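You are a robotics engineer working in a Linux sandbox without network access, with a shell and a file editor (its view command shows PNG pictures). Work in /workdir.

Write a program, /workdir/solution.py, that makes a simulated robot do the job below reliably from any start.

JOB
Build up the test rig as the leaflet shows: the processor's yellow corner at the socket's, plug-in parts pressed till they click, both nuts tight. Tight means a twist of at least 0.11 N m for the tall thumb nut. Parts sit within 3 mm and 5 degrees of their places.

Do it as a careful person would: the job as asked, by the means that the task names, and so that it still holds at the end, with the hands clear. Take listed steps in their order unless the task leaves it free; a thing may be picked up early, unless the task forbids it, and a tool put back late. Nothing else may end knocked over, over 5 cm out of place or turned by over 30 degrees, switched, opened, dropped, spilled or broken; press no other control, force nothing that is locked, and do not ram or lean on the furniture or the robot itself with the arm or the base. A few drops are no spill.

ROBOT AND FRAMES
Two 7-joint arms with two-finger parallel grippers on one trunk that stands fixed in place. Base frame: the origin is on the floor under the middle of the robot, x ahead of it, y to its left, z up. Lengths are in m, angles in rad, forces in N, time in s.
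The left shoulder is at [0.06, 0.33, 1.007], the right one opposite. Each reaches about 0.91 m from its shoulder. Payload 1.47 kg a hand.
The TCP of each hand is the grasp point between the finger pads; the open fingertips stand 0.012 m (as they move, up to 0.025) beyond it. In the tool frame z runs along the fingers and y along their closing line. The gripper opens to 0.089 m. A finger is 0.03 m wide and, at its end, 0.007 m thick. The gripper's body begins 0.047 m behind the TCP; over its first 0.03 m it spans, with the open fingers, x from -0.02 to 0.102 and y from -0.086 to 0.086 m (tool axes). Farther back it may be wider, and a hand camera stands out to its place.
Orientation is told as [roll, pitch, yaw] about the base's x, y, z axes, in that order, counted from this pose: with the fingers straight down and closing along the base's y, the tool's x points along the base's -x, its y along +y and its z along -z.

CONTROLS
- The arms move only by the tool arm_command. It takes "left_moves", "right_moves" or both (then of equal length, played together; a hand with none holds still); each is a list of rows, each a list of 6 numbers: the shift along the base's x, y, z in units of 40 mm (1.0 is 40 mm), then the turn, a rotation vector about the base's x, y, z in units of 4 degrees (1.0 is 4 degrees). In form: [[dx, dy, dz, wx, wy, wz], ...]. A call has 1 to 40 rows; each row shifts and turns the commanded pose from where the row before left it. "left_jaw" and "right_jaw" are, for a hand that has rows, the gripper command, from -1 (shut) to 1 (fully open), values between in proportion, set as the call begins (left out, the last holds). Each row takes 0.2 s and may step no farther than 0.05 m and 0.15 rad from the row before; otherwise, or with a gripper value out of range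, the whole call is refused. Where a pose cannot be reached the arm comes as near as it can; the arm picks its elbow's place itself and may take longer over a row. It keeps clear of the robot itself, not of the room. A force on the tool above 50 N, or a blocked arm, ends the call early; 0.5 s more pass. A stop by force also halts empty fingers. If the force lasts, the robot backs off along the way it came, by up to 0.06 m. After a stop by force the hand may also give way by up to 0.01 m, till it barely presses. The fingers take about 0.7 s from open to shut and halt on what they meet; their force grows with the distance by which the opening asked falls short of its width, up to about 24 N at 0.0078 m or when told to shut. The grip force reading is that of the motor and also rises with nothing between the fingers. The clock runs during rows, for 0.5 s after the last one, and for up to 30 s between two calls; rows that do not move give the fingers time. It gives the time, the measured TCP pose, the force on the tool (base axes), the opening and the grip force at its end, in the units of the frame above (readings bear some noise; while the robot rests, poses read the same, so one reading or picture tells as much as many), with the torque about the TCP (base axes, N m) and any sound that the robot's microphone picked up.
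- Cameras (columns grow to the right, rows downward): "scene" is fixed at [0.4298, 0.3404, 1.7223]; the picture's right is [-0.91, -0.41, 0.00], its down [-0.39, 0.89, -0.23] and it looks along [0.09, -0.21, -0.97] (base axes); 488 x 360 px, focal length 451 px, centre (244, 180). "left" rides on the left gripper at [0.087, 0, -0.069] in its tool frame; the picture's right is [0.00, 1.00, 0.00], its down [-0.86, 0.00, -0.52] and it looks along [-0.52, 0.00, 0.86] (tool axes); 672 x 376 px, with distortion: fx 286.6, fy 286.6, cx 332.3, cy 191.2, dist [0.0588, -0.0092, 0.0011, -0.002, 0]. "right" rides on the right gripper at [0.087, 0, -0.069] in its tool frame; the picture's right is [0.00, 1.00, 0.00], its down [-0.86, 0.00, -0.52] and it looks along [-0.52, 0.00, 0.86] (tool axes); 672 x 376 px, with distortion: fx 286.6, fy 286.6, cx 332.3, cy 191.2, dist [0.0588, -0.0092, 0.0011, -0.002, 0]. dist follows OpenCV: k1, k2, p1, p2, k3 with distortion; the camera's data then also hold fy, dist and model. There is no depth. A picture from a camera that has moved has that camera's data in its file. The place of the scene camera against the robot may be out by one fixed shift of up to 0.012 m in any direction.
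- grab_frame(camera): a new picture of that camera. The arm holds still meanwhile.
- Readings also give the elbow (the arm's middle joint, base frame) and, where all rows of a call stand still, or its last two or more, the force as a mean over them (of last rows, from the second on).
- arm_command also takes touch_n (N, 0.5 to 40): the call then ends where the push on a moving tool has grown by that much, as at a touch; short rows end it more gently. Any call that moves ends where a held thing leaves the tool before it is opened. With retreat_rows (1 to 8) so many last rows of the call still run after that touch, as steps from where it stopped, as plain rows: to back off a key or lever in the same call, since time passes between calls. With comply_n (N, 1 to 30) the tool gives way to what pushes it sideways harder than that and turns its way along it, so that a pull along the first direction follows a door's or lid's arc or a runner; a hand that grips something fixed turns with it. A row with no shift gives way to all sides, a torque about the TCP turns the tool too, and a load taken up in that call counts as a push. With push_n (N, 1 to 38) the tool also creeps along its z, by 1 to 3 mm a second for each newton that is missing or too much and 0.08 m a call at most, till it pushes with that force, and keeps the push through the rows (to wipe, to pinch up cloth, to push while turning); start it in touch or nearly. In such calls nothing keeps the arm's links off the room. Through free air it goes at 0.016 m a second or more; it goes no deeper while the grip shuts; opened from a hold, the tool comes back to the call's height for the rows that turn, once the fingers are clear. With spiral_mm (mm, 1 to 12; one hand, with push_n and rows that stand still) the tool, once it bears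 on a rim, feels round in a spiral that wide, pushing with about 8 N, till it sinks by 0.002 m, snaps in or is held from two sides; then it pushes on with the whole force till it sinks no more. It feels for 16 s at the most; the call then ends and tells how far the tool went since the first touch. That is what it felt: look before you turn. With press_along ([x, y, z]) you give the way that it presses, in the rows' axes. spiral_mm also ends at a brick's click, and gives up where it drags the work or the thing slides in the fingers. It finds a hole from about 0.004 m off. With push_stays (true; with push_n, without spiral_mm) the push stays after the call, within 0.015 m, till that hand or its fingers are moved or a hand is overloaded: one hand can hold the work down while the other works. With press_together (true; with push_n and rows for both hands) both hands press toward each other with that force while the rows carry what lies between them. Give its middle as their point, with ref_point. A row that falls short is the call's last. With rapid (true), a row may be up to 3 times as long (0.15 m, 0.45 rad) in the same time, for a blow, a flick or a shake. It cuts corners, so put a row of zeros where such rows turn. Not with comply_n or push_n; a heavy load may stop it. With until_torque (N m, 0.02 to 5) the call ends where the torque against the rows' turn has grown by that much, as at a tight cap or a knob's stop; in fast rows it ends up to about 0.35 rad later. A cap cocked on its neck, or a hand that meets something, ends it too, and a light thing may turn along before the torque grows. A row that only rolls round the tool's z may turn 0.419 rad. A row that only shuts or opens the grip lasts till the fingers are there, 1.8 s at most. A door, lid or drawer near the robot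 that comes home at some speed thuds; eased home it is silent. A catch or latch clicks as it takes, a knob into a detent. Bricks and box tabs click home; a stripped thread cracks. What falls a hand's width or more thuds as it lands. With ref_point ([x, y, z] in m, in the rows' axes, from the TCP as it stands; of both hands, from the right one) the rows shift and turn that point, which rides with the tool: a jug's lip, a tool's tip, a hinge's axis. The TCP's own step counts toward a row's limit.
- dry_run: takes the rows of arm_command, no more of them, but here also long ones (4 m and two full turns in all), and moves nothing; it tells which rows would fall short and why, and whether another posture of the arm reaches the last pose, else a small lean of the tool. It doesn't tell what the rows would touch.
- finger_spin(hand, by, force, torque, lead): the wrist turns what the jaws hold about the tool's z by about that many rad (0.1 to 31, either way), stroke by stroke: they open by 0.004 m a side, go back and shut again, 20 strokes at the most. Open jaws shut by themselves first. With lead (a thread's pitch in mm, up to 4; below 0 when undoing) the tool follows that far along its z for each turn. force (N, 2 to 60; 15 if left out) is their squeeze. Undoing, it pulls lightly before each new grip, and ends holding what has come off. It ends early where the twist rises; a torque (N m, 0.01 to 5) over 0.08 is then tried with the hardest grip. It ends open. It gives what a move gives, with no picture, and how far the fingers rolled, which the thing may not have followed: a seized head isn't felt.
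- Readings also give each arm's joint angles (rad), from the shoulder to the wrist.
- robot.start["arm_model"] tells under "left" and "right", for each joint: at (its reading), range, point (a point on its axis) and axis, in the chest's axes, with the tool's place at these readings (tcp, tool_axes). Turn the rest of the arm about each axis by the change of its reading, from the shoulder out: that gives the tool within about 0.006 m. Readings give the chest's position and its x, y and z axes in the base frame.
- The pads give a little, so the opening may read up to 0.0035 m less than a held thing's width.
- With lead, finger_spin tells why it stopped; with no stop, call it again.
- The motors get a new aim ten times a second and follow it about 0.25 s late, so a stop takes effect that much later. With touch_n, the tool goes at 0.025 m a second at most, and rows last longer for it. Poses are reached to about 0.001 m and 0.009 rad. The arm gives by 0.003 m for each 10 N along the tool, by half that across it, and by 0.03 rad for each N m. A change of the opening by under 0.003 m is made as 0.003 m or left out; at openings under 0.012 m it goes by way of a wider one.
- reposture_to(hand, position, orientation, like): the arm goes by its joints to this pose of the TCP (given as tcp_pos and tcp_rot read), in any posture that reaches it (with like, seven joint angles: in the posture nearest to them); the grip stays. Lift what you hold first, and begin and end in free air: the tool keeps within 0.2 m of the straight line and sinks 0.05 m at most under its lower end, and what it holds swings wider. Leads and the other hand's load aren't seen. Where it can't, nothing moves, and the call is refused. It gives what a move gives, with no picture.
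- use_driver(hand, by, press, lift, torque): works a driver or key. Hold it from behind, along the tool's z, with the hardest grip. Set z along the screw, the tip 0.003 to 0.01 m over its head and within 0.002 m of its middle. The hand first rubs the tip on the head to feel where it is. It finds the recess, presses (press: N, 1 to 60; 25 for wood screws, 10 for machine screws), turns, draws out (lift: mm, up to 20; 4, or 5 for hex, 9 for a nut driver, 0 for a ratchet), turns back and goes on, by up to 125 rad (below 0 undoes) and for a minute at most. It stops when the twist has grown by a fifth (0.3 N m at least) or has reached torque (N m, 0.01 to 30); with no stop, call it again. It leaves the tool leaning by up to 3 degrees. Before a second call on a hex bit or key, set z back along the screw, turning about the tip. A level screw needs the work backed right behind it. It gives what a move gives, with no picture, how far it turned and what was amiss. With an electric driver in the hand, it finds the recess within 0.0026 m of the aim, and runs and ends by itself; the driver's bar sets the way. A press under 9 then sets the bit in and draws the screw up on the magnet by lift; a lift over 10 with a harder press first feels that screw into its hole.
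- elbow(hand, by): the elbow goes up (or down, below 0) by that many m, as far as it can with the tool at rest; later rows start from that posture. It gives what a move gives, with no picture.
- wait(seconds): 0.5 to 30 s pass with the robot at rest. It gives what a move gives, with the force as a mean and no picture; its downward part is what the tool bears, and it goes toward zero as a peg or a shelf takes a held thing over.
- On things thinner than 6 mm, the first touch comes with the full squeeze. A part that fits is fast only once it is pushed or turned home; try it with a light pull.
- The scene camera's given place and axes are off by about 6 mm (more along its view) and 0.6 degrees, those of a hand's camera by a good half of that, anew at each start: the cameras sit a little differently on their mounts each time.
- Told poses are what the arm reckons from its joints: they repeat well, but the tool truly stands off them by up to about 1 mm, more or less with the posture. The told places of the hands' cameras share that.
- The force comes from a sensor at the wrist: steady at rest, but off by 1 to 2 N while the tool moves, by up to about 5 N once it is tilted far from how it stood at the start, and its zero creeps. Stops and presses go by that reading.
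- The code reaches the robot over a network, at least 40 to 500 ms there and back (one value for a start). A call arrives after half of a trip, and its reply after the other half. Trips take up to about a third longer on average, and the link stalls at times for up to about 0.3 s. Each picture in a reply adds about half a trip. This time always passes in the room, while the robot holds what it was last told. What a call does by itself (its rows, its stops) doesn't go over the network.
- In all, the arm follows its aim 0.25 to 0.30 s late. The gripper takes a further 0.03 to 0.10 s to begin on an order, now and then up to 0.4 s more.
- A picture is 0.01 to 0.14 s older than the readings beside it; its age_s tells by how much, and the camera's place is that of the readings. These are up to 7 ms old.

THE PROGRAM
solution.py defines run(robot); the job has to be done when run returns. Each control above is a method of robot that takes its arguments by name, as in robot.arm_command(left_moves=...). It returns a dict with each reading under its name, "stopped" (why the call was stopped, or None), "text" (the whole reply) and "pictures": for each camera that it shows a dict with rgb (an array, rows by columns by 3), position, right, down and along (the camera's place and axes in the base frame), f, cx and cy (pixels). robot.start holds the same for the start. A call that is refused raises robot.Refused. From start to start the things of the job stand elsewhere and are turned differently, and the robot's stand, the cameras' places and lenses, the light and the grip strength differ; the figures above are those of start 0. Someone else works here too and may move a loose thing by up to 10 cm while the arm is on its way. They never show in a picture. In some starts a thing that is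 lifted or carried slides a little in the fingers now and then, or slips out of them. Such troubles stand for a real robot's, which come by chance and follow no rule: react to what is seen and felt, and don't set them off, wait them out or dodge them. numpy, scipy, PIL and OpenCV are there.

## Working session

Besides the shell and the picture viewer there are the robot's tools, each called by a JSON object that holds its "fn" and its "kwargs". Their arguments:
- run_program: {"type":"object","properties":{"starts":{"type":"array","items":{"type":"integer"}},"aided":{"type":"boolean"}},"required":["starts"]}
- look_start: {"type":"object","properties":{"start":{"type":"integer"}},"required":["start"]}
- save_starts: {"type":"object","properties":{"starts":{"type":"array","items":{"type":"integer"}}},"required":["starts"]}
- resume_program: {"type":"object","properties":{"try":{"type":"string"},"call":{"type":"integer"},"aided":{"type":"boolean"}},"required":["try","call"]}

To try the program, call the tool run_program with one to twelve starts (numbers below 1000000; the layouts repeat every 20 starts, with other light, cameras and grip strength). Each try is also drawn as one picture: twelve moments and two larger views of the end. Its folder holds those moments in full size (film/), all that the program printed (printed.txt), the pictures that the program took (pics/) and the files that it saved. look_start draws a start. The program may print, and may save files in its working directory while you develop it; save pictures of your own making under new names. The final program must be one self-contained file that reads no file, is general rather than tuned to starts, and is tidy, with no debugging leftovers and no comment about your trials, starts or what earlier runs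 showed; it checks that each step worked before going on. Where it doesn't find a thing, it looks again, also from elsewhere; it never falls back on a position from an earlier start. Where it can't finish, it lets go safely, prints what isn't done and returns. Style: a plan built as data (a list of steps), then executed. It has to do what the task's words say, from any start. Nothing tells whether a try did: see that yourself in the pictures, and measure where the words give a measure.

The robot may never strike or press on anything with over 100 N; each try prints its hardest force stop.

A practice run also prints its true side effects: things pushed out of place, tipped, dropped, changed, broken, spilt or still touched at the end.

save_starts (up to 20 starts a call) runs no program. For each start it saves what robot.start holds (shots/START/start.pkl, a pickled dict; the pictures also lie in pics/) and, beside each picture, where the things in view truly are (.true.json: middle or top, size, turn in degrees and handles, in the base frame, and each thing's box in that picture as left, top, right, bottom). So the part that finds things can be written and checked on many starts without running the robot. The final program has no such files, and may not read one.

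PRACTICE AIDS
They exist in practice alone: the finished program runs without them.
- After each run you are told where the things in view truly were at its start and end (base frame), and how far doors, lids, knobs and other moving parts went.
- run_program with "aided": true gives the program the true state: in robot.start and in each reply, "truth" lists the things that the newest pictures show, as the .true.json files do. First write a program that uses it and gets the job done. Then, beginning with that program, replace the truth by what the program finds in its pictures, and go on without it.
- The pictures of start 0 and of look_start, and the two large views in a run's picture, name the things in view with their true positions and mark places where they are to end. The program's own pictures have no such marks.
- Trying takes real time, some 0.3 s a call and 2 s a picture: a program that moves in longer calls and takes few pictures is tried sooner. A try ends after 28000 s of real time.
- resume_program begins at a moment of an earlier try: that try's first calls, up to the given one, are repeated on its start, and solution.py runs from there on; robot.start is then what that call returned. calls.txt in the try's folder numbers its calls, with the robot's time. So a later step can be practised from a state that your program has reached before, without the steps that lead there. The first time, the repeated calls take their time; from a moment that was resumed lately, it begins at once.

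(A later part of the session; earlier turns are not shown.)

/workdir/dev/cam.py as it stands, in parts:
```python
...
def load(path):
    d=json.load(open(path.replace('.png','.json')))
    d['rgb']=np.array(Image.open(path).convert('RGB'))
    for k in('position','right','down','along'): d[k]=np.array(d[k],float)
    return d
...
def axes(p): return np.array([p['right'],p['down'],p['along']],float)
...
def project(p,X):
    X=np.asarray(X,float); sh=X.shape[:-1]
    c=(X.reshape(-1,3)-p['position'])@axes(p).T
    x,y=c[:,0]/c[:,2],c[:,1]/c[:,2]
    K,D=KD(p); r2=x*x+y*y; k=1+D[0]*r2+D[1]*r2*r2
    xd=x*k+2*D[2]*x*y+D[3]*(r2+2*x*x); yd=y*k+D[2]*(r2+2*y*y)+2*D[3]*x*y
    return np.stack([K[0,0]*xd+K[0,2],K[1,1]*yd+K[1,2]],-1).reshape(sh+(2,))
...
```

View /workdir/v/a.png

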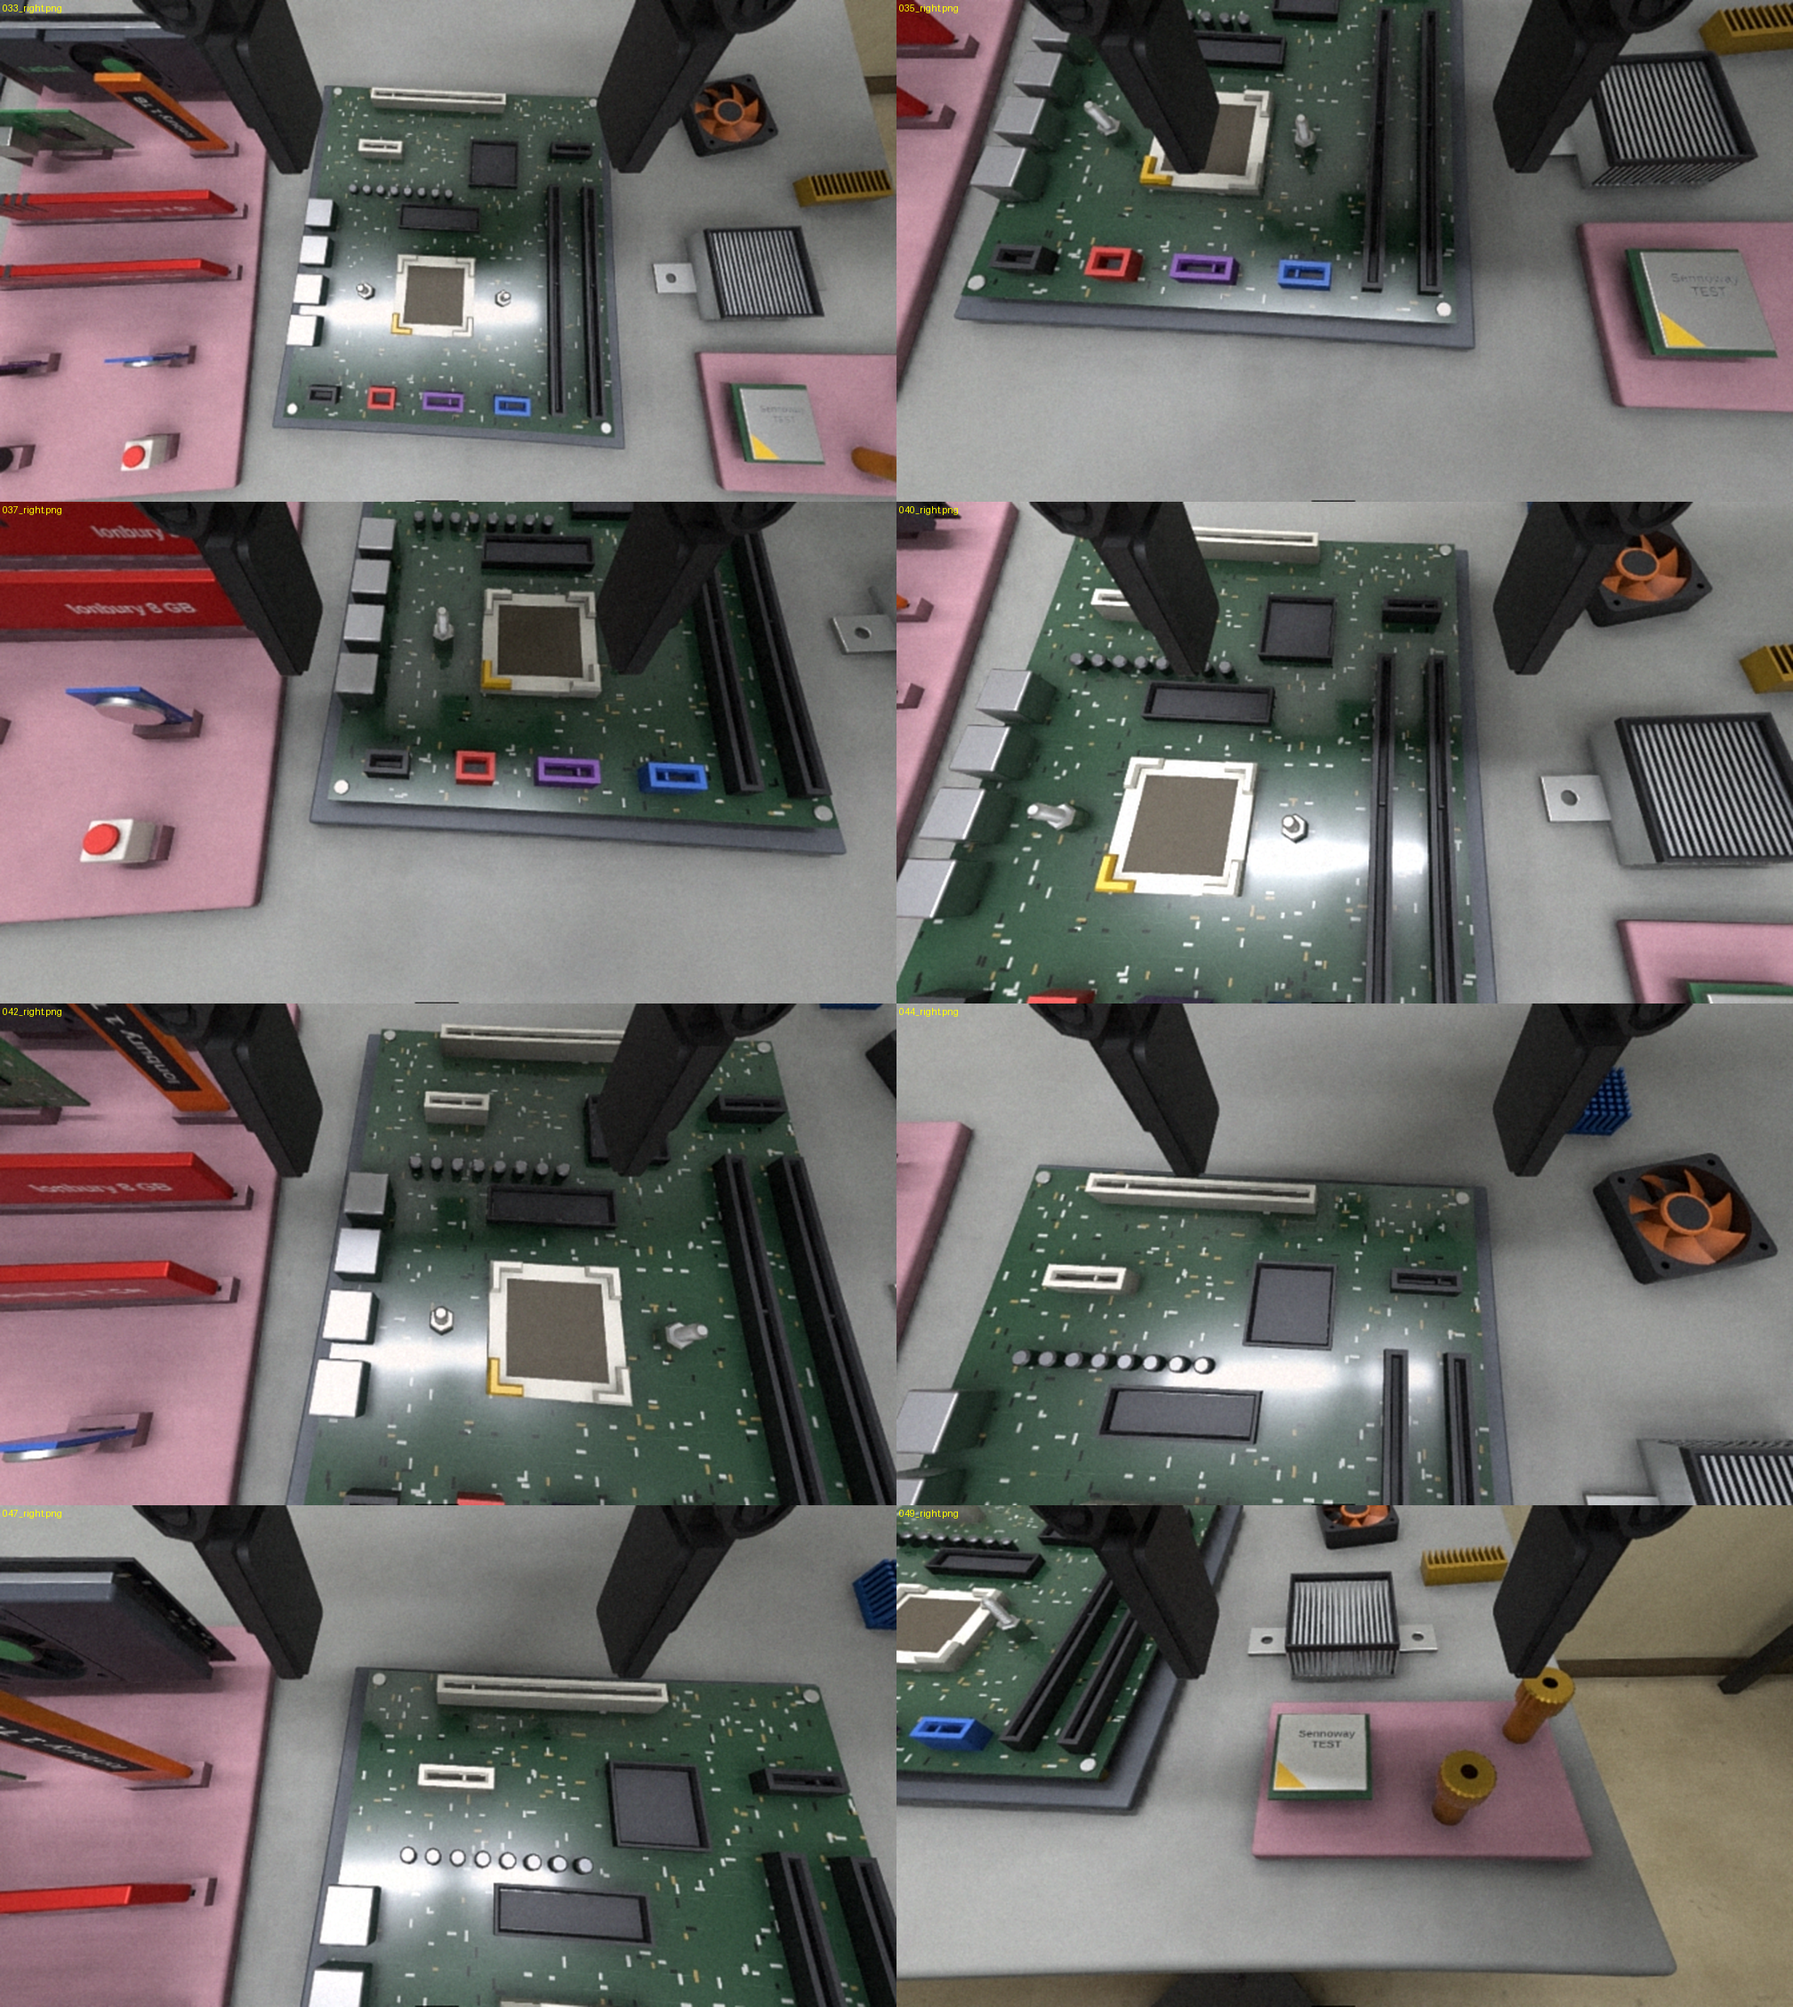

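View /workdir/v/b.png

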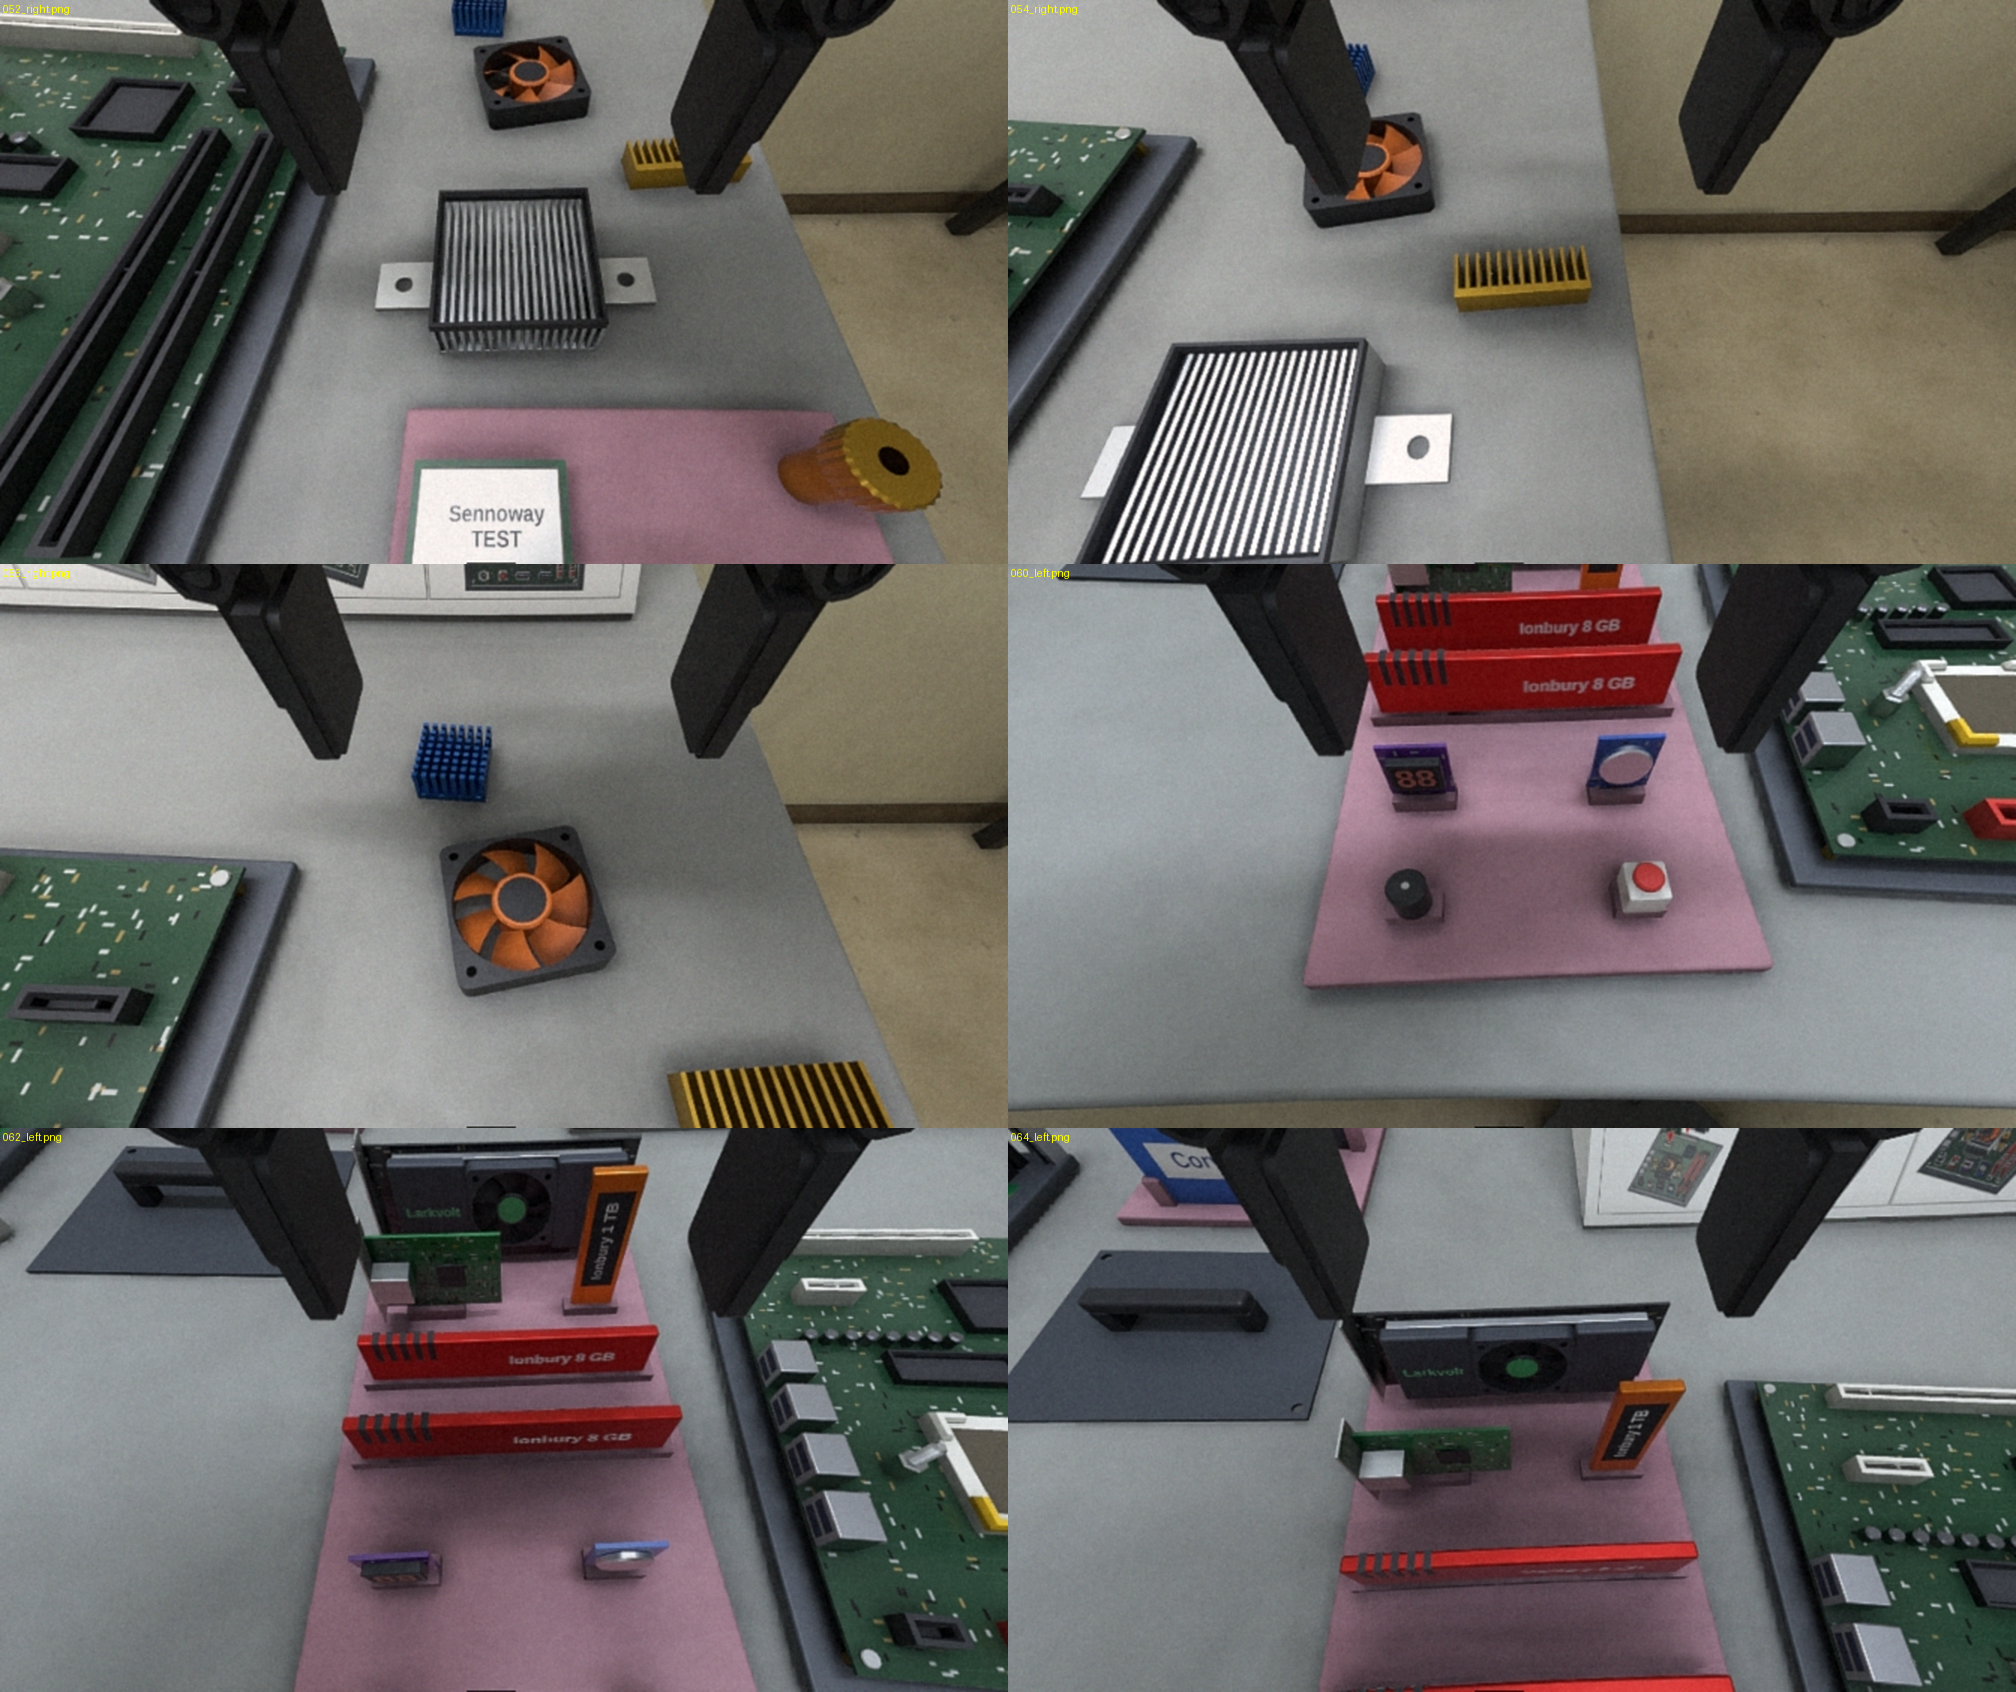

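```bash
cd /workdir; cat > dev/xlib.py <<'E'
import numpy as np, time, pickle
from scipy.spatial.transform import Rotation as Rot
R0=np.diag([-1.,1.,-1.])
def rpy(r): return Rot.from_euler('xyz',r).as_matrix()@R0
class X:
    def __init__(s,robot):
        s.r=robot; s.last=robot.start; s.log=[]
        s.cmd={h:s.pose(h) for h in('left','right')}
    def pose(s,h): return np.array(s.last[h+'_tcp_pos']),rpy(s.last[h+'_tcp_rot'])
    def go(s,h,p,R,step=0.04,turn=0.14,still=0,**k):
        p0,Ra=s.cmd[h]
        w=Rot.from_matrix(R@Ra.T).as_rotvec(); d=np.array(p)-p0
        n=max(1,int(np.ceil(max(np.linalg.norm(d)/step,np.linalg.norm(w)/turn))))
        rows=[list(d/n/0.04)+list(w/n/np.radians(4))]*n+[[0]*6]*still
        while rows:
            s.last=s.r.arm_command(**{h+'_moves':rows[:40]},**k); rows=rows[40:]
            if s.last['stopped']: print('STOPPED',s.last['stopped']); s.cmd[h]=s.pose(h); return s.last
        s.cmd[h]=(np.array(p,float),R)
        return s.last
    def err(s,h):
        p,R=s.pose(h); return 'err mm',np.round((p-s.cmd[h][0])*1000,1),'mrad',np.round(Rot.from_matrix(R@s.cmd[h][1].T).as_rotvec()*1000),'q',s.last[h+'_joint angles'],'F',s.last[h+'_force']
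    def camgo(s,h,target,dist,pitch,yaw=0,**k):
        R=rpy([0,pitch,yaw]); along=R@np.array([-0.52,0,0.854])
        c=np.array(target)-along*dist
        return s.go(h,c-R@np.array([0.087,0,-0.069]),R,**k)
    def snap(s,h,tag=''):
        p=s.r.grab_frame(camera=h)['pictures'][h]
        s.log.append(dict(p,hand=h,tag=tag,reading={k:v for k,v in s.last.items() if k not in('pictures','text')}))
    def save(s): pickle.dump(s.log,open('log.pkl','wb'))
E
cat > dev/e3.py <<'E'
def run(robot):
    x=X(robot); c=np.array([0.381,-0.03,0.75])
    x.go('left',[0.35,0.48,1.0],rpy([0,0,0]))
    for h in('right','left'):
        if h=='left':
            x.go('right',[0.4,-0.2,1.0],rpy([0,0,-2.8]));x.go('right',[0.33,-0.48,1.0],rpy([0,0,-1.5]))
            x.go('left',[0.35,0.3,1.0],rpy([0,0,-1.0]))
        for yaw in ((0,-1.57,-3.14,-4.6) if h=='right' else (-1.57,-3.14,-4.6)):
            R=rpy([0,0,yaw]); 
            for k,(dz,off) in enumerate(((0.16,0.07),(0.09,0.03),(0.09,-0.04))):
                r=x.go(h,c+[0,0,dz]+R@[-off,0,0],R); print(h,*x.err(h)); x.snap(h,'rig')
        for j in(0.5,0,-0.5,-0.8,-1,1):
            r=x.go(h,*x.cmd[h],still=4,**{h+'_jaw':j}); print(j,r[h+'_width'],r[h+'_grasp_force'],r['time']); x.snap(h,'jaw')
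        if h=='right':
            print('fine steps')
            for d in([0.2,0,0],[0.2,0,0],[0.2,0,0],[-0.2,0,0],[-0.2,0,0],[-0.2,0,0],[0,0.5,0],[0,0.5,0],[0,-0.5,0],[0,-0.5,0],[0,0,0.5],[0,0,-0.5],[0,0,0]):
                r=x.go(h,x.cmd[h][0]+np.array(d)/1000,x.cmd[h][1]); print(d,r[h+'_tcp_pos'],*x.err(h)[:4])
            x.go(h,c+[0,0,0.2],rpy([0,0,-3.]))
    x.save()
    h='left'
    x.go(h,[0.36,0.1,1.0],rpy([0,0,-3.]));x.go(h,[0.36,0.36,0.95],rpy([0,0,-1.57]))
    x.go(h,[0.33,0.4,0.9],rpy([0,0,-1.57]))
    for j in(1,0.5,0,-0.5,-1):
        x.go(h,[0.33,0.4,0.775],rpy([0,0,-1.57]),still=3,left_jaw=j)
        r=x.go(h,[0.33,0.4,0.745],rpy([0,0,-1.57]),step=0.001,touch_n=2)
        print(j,r['left_width'],r['left_tcp_pos'],r['left_force'],r['time'])
        r=robot.wait(seconds=0.5); x.last=r; print('   ',r['left_tcp_pos'],r['left_force'])
    print(r['text'])
    for k in range(3):
        r=x.go(h,x.cmd[h][0]-[0,0,0.002],x.cmd[h][1],still=2); print(r['left_tcp_pos'],*x.err(h))
    r=x.go(h,[0.33,0.4,0.9],rpy([0,0,-1.57]));print(*x.err(h))
    print(robot.dry_run(left_moves=[[14,0,0,0,0,0]]))
E
cat dev/xlib.py dev/e3.py > solution.py
```

```text
(no output)
```

{"fn": "run_program", "kwargs": {"starts": [11]}}

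```text
start 11: the program ran to its end; ended at 123 s after 107 calls; force stops 2, the hardest at 57 N; side effects: rig memory0 is still touched; picture: runs/004_start11/film.png
truly, at the start (base frame, m): test rig middle [0.381, -0.03, 0.76], turned -93.0 degrees; test processor middle [0.275, -0.207, 0.76], turned -90.0 degrees; processor cooler middle [0.36, -0.214, 0.752], turned -89.0 degrees; memory module middle [0.36, 0.183, 0.765], turned -178.0 degrees; memory module middle [0.402, 0.184, 0.765], turned -178.0 degrees; graphics card middle [0.494, 0.188, 0.783], turned -88.0 degrees; network card middle [0.441, 0.219, 0.778], turned -88.0 degrees; flash drive middle [0.448, 0.139, 0.788], turned -88.0 degrees; round beeper middle [0.258, 0.222, 0.758], turned -88.0 degrees; start module middle [0.261, 0.142, 0.759], turned -88.0 degrees; code display middle [0.306, 0.224, 0.765], turned -88.0 degrees; clock module middle [0.309, 0.144, 0.765], turned -88.0 degrees; square heat sink middle [0.538, -0.195, 0.747], turned 85.0 degrees; long heat sink middle [0.419, -0.288, 0.746], turned 95.0 degrees; tall thumb nut middle [0.255, -0.258, 0.764], turned 90.0 degrees; tall thumb nut middle [0.293, -0.294, 0.764], turned 90.0 degrees
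truly, at the end (base frame, m): test rig middle [0.385, 0.051, 0.76], turned -112.0 degrees; test processor middle [0.275, -0.207, 0.76], turned -90.0 degrees; processor cooler middle [0.36, -0.214, 0.752], turned -89.0 degrees; memory module middle [0.344, 0.276, 0.765], turned 177.0 degrees; memory module middle [0.385, 0.273, 0.765], turned 177.0 degrees; graphics card middle [0.478, 0.27, 0.783], turned -93.0 degrees; network card middle [0.427, 0.307, 0.778], turned -93.0 degrees; flash drive middle [0.429, 0.25, 0.787], turned -93.0 degrees; round beeper middle [0.246, 0.324, 0.758], turned -92.0 degrees; start module middle [0.242, 0.244, 0.759], turned -92.0 degrees; code display middle [0.293, 0.321, 0.765], turned -93.0 degrees; clock module middle [0.29, 0.241, 0.765], turned -93.0 degrees; square heat sink middle [0.538, -0.195, 0.747], turned 85.0 degrees; long heat sink middle [0.419, -0.288, 0.746], turned 95.0 degrees; tall thumb nut middle [0.255, -0.258, 0.764], turned 90.0 degrees; tall thumb nut middle [0.293, -0.294, 0.764], turned 90.0 degrees
as asked; the commanded pose now lies on the row's line, as far along as the tool got
0 0.0448 [0.3537, 0.2876, 0.8066] [-0.2, 0.2, 0.7] 111.8
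    [0.3538, 0.2878, 0.8066] [-0.2, 0.1, 0.5]
STOPPED stopped in row 2 (left hand): the force on the tool changed by as much as was asked; the commanded pose now lies on the row's line, as far along as the tool got
-0.5 0.022 [0.3538, 0.2878, 0.8069] [-0.2, -0.1, 0.4] 114.7
    [0.3538, 0.2878, 0.8069] [-0.2, 0.2, 0.3]
STOPPED stopped in row 2 (left hand): the force on the tool changed by as much as was asked; the commanded pose now lies on the row's line, as far along as the tool got
-1 0.0 [0.353, 0.2884, 0.8064] [-0.1, 0.2, 0.3] 117.6
    [0.3531, 0.2885, 0.8064] [0.0, 0.3, 0.4]
time: 118.7
left_tcp_pos: [0.3531, 0.2885, 0.8064]
left_tcp_rot: [-0.033, -0.004, -1.042]
left_force: [0.0, 0.3, 0.4]
left_mean force: [-0.1, 0.21, 0.42]
left_wrist_torque: [-0.03, 0.0, 0.0]
left_width: 0.0
left_grasp_force: 22.6
left_joint angles: [1.611, -2.018, -1.351, 2.69, -1.546, 2.059, -3.061]
left_elbow: [0.122, 0.597, 0.8911]
right_tcp_pos: [0.3289, -0.479, 1.0005]
right_tcp_rot: [-0.002, -0.004, -1.501]
right_force: [0.0, -0.6, 0.0]
right_mean force: [-0.06, -0.6, 0.1]
right_wrist_torque: [0.08, -0.01, -0.01]
right_width: 0.0889
right_grasp_force: 0.1
right_joint angles: [2.117, 0.649, -2.724, 2.464, 0.255, 1.292, -2.396]
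right_elbow: [0.0059, -0.2003, 1.2691]
chest position: [0.0001, -0.0001, 1.0071]
chest axes: [[1.0, 0.0, 0.0], [0.0, 1.0, 0.0], [0.0, 0.0, 1.0]]
stops so far: 2, the hardest at 57 N
[0.3528, 0.2884, 0.8064] err mm [-0.2  0.   2. ] mrad [ 3. -2.  2.] q [1.611, -2.016, -1.351, 2.691, -1.548, 2.059, -3.06] F [0.2, 1.3, 5.0]
[0.3528, 0.2884, 0.8063] err mm [-0.2  0.   3.9] mrad [ 4. -3.  2.] q [1.611, -2.014, -1.351, 2.691, -1.548, 2.058, -3.058] F [0.1, 1.1, 10.3]
[0.3534, 0.2883, 0.8059] err mm [ 0.4 -0.1  5.5] mrad [16.  1.  4.] q [1.627, -2.004, -1.349, 2.684, -1.546, 2.061, -3.047] F [-0.7, 0.8, 13.4]
err mm [  23.4 -111.7  -94.1] mrad [  3.  28. 530.] q [1.627, -2.004, -1.349, 2.686, -1.546, 2.061, -3.047] F [-0.7, 0.9, 13.5]
{'stopped': None, 'text': 'left hand would fall short: row 1 (row 1: joint 2, 7 at its end (1 is at the shoulder); short by 0.537 m and 0.017 rad; no clear posture reaches the last pose from here)', 'left hand would fall short': 'row 1 (row 1: joint 2, 7 at its end (1 is at the shoulder); short by 0.537 m and 0.017 rad; no clear posture reaches the last pose from here)', 'pictures': {}}
```

```bash
ls /workdir/runs/004*
```

```text
calls.txt
film
film.png
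log.pkl
pics
printed.txt
solution.py
```

```bash
cd /workdir; head -62 runs/004_start11/printed.txt | cut -c1-260
```

```text
right err mm [0.9 0.  0.3] mrad [ 0. -2.  0.] q [2.552, -0.602, -1.709, 2.004, -0.667, 1.141, -2.011] F [-0.2, 0.1, 0.1]
right err mm [0.5 0.1 0.4] mrad [-0. -2. -2.] q [2.58, -0.623, -1.785, 2.194, -0.773, 0.96, -1.883] F [0.0, 0.1, -0.2]
right err mm [0.7 0.3 0. ] mrad [-2. -5. -2.] q [2.438, -0.534, -1.59, 2.388, -0.724, 0.885, -1.785] F [-0.2, -0.3, -0.6]
right err mm [-0.3  0.7 -0.3] mrad [ 2.  0. -1.] q [1.778, -0.394, -1.098, 2.388, -0.422, 0.983, -0.613] F [-0.2, 0.2, -0.1]
right err mm [-0.5  1.2  0.1] mrad [-3.  3.  1.] q [2.52, -0.162, -1.817, 2.391, -0.239, 0.728, -0.691] F [-0.1, 0.2, 0.0]
right err mm [-0.4  1.2 -0.5] mrad [-3.  2.  1.] q [2.869, -0.408, -2.011, 2.194, -0.508, 0.836, -0.389] F [-0.2, -0.1, 0.0]
right err mm [-0.5  1.3 -0.6] mrad [-0. -3. -8.] q [2.759, 0.513, -1.965, 2.388, 0.552, 1.038, 0.447] F [-0.1, -0.3, -0.3]
right err mm [-0.   1.3 -0.2] mrad [-4.  1. -3.] q [2.246, 0.321, -1.45, 2.382, 0.463, 0.777, 0.461] F [-0.2, -0.4, 0.2]
right err mm [ 0.6  1.7 -0.4] mrad [-4. -0. -3.] q [1.801, 0.442, -1.155, 2.182, 0.545, 0.852, 0.307] F [-0.6, 0.0, -0.3]
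right err mm [-0.2  1.5  0.3] mrad [-4. -0. -1.] q [2.164, 0.693, -1.515, 2.023, 0.752, 1.196, 1.792] F [-0.3, -0.2, 0.0]
right err mm [-0.1  1.3  0.4] mrad [ 0. -2.  3.] q [2.112, 0.702, -1.412, 2.197, 0.852, 1.009, 1.66] F [-0.2, -0.2, -0.1]
right err mm [-1.2  2.  -0.4] mrad [ 3. -4.  3.] q [2.175, 0.653, -1.548, 2.356, 0.836, 0.96, 1.524] F [-0.2, -0.5, 0.0]
0.5 0.0669 0.1 27.2
0 0.0448 0.0 29.1
-0.5 0.022 0.0 31.0
-0.8 0.008 0.0 32.9
-1 0.0 23.0 34.8
1 0.0889 0.1 37.1
fine steps
[0.2, 0, 0] [0.3849, -0.0687, 0.8396] err mm [-0.8  1.  -0.4] mrad [ 2. -4.  3.]
[0.2, 0, 0] [0.3856, -0.0682, 0.8395] err mm [-0.3  1.5 -0.5] mrad [ 2. -4.  3.]
[0.2, 0, 0] [0.3856, -0.0682, 0.8396] err mm [-0.5  1.5 -0.4] mrad [ 2. -4.  3.]
[-0.2, 0, 0] [0.3856, -0.0682, 0.8396] err mm [-0.3  1.5 -0.4] mrad [ 2. -4.  3.]
[-0.2, 0, 0] [0.3856, -0.0682, 0.8396] err mm [-0.1  1.5 -0.4] mrad [ 2. -4.  3.]
[-0.2, 0, 0] [0.3856, -0.0682, 0.8396] err mm [ 0.1  1.5 -0.4] mrad [ 2. -4.  3.]
[0, 0.5, 0] [0.3856, -0.0682, 0.8396] err mm [ 0.1  1.  -0.4] mrad [ 2. -4.  3.]
[0, 0.5, 0] [0.3851, -0.0672, 0.8397] err mm [-0.4  1.5 -0.3] mrad [ 2. -4.  3.]
[0, -0.5, 0] [0.3852, -0.0673, 0.8397] err mm [-0.3  1.9 -0.3] mrad [ 2. -4.  3.]
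[0, -0.5, 0] [0.3849, -0.0688, 0.8397] err mm [-0.6  0.9 -0.3] mrad [ 2. -4.  3.]
[0, 0, 0.5] [0.385, -0.0686, 0.8406] err mm [-0.5  1.1  0.1] mrad [ 2. -4.  3.]
[0, 0, -0.5] [0.385, -0.0685, 0.8406] err mm [-0.5  1.2  0.6] mrad [ 2. -4.  3.]
[0, 0, 0] [0.385, -0.0686, 0.8406] err mm [-0.5  1.1  0.6] mrad [ 2. -4.  3.]
left err mm [-0.6 -0.7  0.3] mrad [0. 0. 3.] q [2.993, -1.258, -1.422, 1.763, -1.236, 1.651, -3.056] F [-0.4, 0.3, 1.0]
left err mm [-1.1 -0.3  0. ] mrad [-2. -0.  1.] q [2.84, -1.332, -1.506, 1.969, -1.326, 1.536, -3.04] F [-0.2, 0.3, 0.3]
left err mm [-0.6 -0.2  0. ] mrad [-5. -2.  1.] q [2.615, -1.484, -1.398, 2.164, -1.403, 1.66, -3.058] F [0.1, 0.1, 0.0]
left err mm [ 68.8  39.7 -69.3] mrad [  -2.    2. 1546.] q [2.69, -1.768, -1.264, 2.155, -1.569, 1.932, -3.061] F [0.0, 0.0, 0.4]
left err mm [31.2 38.8 -6.7] mrad [   2.   -2. 1555.] q [2.676, -1.723, -1.306, 2.15, -1.555, 1.878, -3.061] F [0.1, 0.3, 0.2]
left err mm [-37.   39.8  -7.9] mrad [   2.   -2. 1555.] q [2.667, -1.705, -1.318, 2.149, -1.545, 1.859, -3.067] F [0.1, 0.3, 0.3]
left err mm [ 10.7 -29.8 -77.9] mrad [   0.   -5. 3015.] q [2.667, -1.705, -1.316, 2.15, -1.545, 1.859, -3.067] F [0.2, 0.3, 0.3]
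left err mm [ 10.7 -23.8 -66.6] mrad [  29.   -6. 3031.] q [2.742, -1.667, -1.487, 2.058, -1.597, 1.693, -3.058] F [-6.8, 25.9, 25.8]
STOPPED stopped in row 2 (left hand): the force on the tool passed its limit at 50 N (the readings are from after the stop); the commanded pose is now the measured one
left err mm [0. 0. 0.] mrad [0. 0. 0.] q [2.758, -1.66, -1.489, 2.028, -1.58, 1.691, -3.053] F [0.1, -0.8, 1.9]
STOPPED stopped in row 3 (left hand): the held thing left the tool; the commanded pose is now the measured one
0.5 0.0665 0.1 70.2
0 0.0597 28.1 72.1
-0.5 0.0597 28.0 73.9
-0.8 0.0593 27.3 75.6
-1 0.0593 27.6 77.3
1 0.0889 0.1 80.6
STOPPED stopped in row 11 (left hand): the force on the tool passed its limit at 57 N (the readings are from after the stop); the commanded pose is now the measured one
1 0.0889 [0.3532, 0.288, 0.8038] [0.2, 0.3, 0.5] 93.7
    [0.3532, 0.288, 0.8039] [0.1, 0.3, 0.6]
0.5 0.0669 [0.3537, 0.2877, 0.8028] [-0.4, 0.3, 1.2] 103.0
    [0.3537, 0.2878, 0.8028] [-0.4, -0.1, 1.1]
STOPPED stopped in row 29 (left hand): the force on the tool changed by as much as was asked; the commanded pose now lies on the row's line, as far along as the tool got
0 0.0448 [0.3537, 0.2876, 0.8066] [-0.2, 0.2, 0.7] 111.8
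    [0.3538, 0.2878, 0.8066] [-0.2, 0.1, 0.5]
STOPPED stopped in row 2 (left hand): the force on the tool changed by as much as was asked; the commanded pose now lies on the row's line, as far along as the tool got
-0.5 0.022 [0.3538, 0.2878, 0.8069] [-0.2, -0.1, 0.4] 114.7
    [0.3538, 0.2878, 0.8069] [-0.2, 0.2, 0.3]
STOPPED stopped in row 2 (left hand): the force on the tool changed by as much as was asked; the commanded pose now lies on the row's line, as far along as the tool got
-1 0.0 [0.353, 0.2884, 0.8064] [-0.1, 0.2, 0.3] 117.6
```

View /workdir/runs/004_start11/film.png

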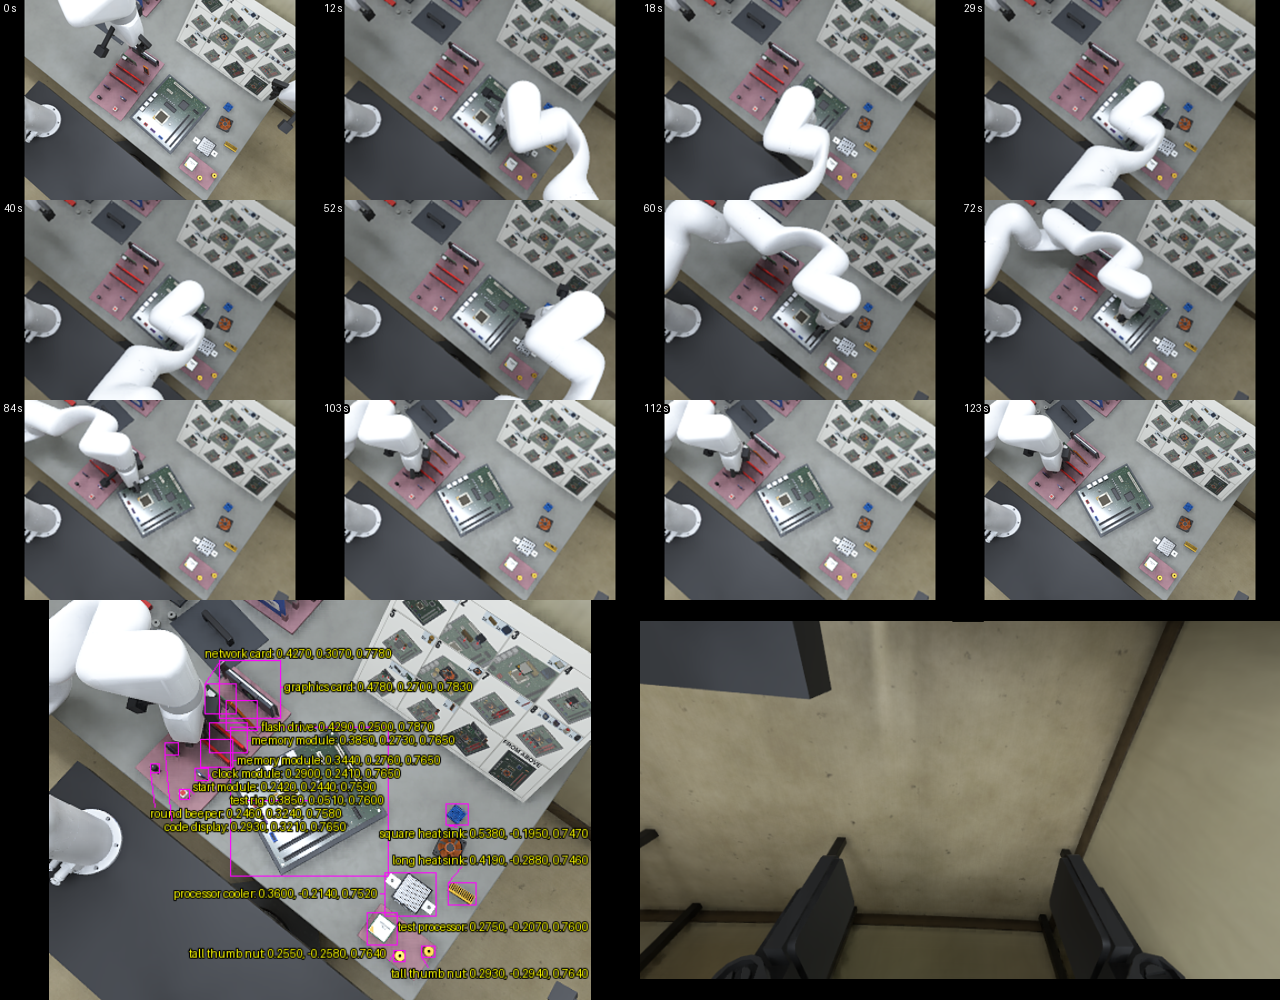

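```bash
cd /workdir/dev; cat > ba0.py <<'E'
import sys
from cam import *
from scipy.spatial.transform import Rotation as Rot
from scipy.optimize import least_squares
from xlib import rpy
L=pickle.load(open(sys.argv[1],'rb')); hand=sys.argv[2]
V=[p for p in L if p['hand']==hand and p['tag']=='rig']
for p in V:
    r=p['reading'];R=rpy(r[hand+'_tcp_rot']);t=np.array(r[hand+'_tcp_pos'])
    A=axes(p)@R
    print(np.round(R.T@(p['position']-t)*1000,2),np.round(A.ravel(),4),p['age_s'])
# ortho views on board plane
c=np.array(eval(sys.argv[3]));z=float(sys.argv[4])
s=0.0004;n=700
a,b=np.meshgrid((n/2-np.arange(n))*s,(n/2-np.arange(n))*s)
G=np.stack([c[0]+b,c[1]+a,np.full_like(a,z)],-1)
O=[]
for p in V:
    m=project(p,G).astype(np.float32);O.append(cv2.remap(p['rgb'],m[...,0],m[...,1],cv2.INTER_CUBIC))
W=np.vstack([np.hstack(O[i:i+3]) for i in range(0,6,3)])
Image.fromarray(W).save('../v/a.png')
E
python3 ba0.py ../runs/004_start11/log.pkl right "[0.381,-0.03]" 0.752
```

```text
[ 86.76   0.5  -69.37] [ 6.000e-04  1.000e+00  1.000e-03 -8.561e-01  1.000e-03 -5.167e-01
 -5.167e-01 -5.000e-04  8.561e-01] 0.109
[ 87.06   0.43 -69.37] [ 2.700e-03  1.000e+00  9.000e-04 -8.561e-01  2.800e-03 -5.169e-01
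 -5.169e-01  6.000e-04  8.561e-01] 0.118
[ 87.06   0.49 -69.34] [ 1.900e-03  1.000e+00 -6.000e-04 -8.567e-01  1.300e-03 -5.159e-01
 -5.159e-01  1.600e-03  8.567e-01] 0.128
[ 87.44  -0.32 -68.93] [ 1.70e-03  1.00e+00 -7.00e-04 -8.56e-01  1.00e-03 -5.17e-01 -5.17e-01
  1.50e-03  8.56e-01] 0.104
[ 86.99  -0.45 -69.16] [ 6.000e-04  1.000e+00 -1.600e-03 -8.561e-01 -3.000e-04 -5.167e-01
 -5.167e-01  1.700e-03  8.561e-01] 0.133
[ 87.19  -0.18 -69.56] [ 8.000e-04  1.000e+00 -1.000e-03 -8.563e-01  2.000e-04 -5.166e-01
 -5.167e-01  1.400e-03  8.563e-01] 0.103
[ 86.7   -0.97 -69.24] [ 2.700e-03  1.000e+00 -9.000e-04 -8.563e-01  1.900e-03 -5.166e-01
 -5.166e-01  2.200e-03  8.563e-01] 0.122
[ 86.73  -0.16 -69.09] [ 1.300e-03  1.000e+00  1.000e-03 -8.567e-01  1.700e-03 -5.158e-01
 -5.158e-01 -2.000e-04  8.567e-01] 0.131
[ 86.3   -0.36 -69.5 ] [ 9.000e-04  1.000e+00  7.000e-04 -8.563e-01  1.100e-03 -5.165e-01
 -5.165e-01 -1.000e-04  8.563e-01] 0.118
[ 85.98   0.21 -69.26] [ 2.900e-03  1.000e+00 -3.000e-04 -8.560e-01  2.400e-03 -5.169e-01
 -5.168e-01  1.700e-03  8.560e-01] 0.117
[ 86.43   0.2  -69.1 ] [ 7.00e-04  1.00e+00  3.00e-04 -8.56e-01  7.00e-04 -5.17e-01 -5.17e-01
  1.00e-04  8.56e-01] 0.126
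[ 86.4    0.28 -69.26] [ 5.0000e-04  1.0001e+00 -5.0000e-04 -8.5640e-01  2.0000e-04 -5.1640e-01
 -5.1650e-01  6.0000e-04  8.5640e-01] 0.113
```

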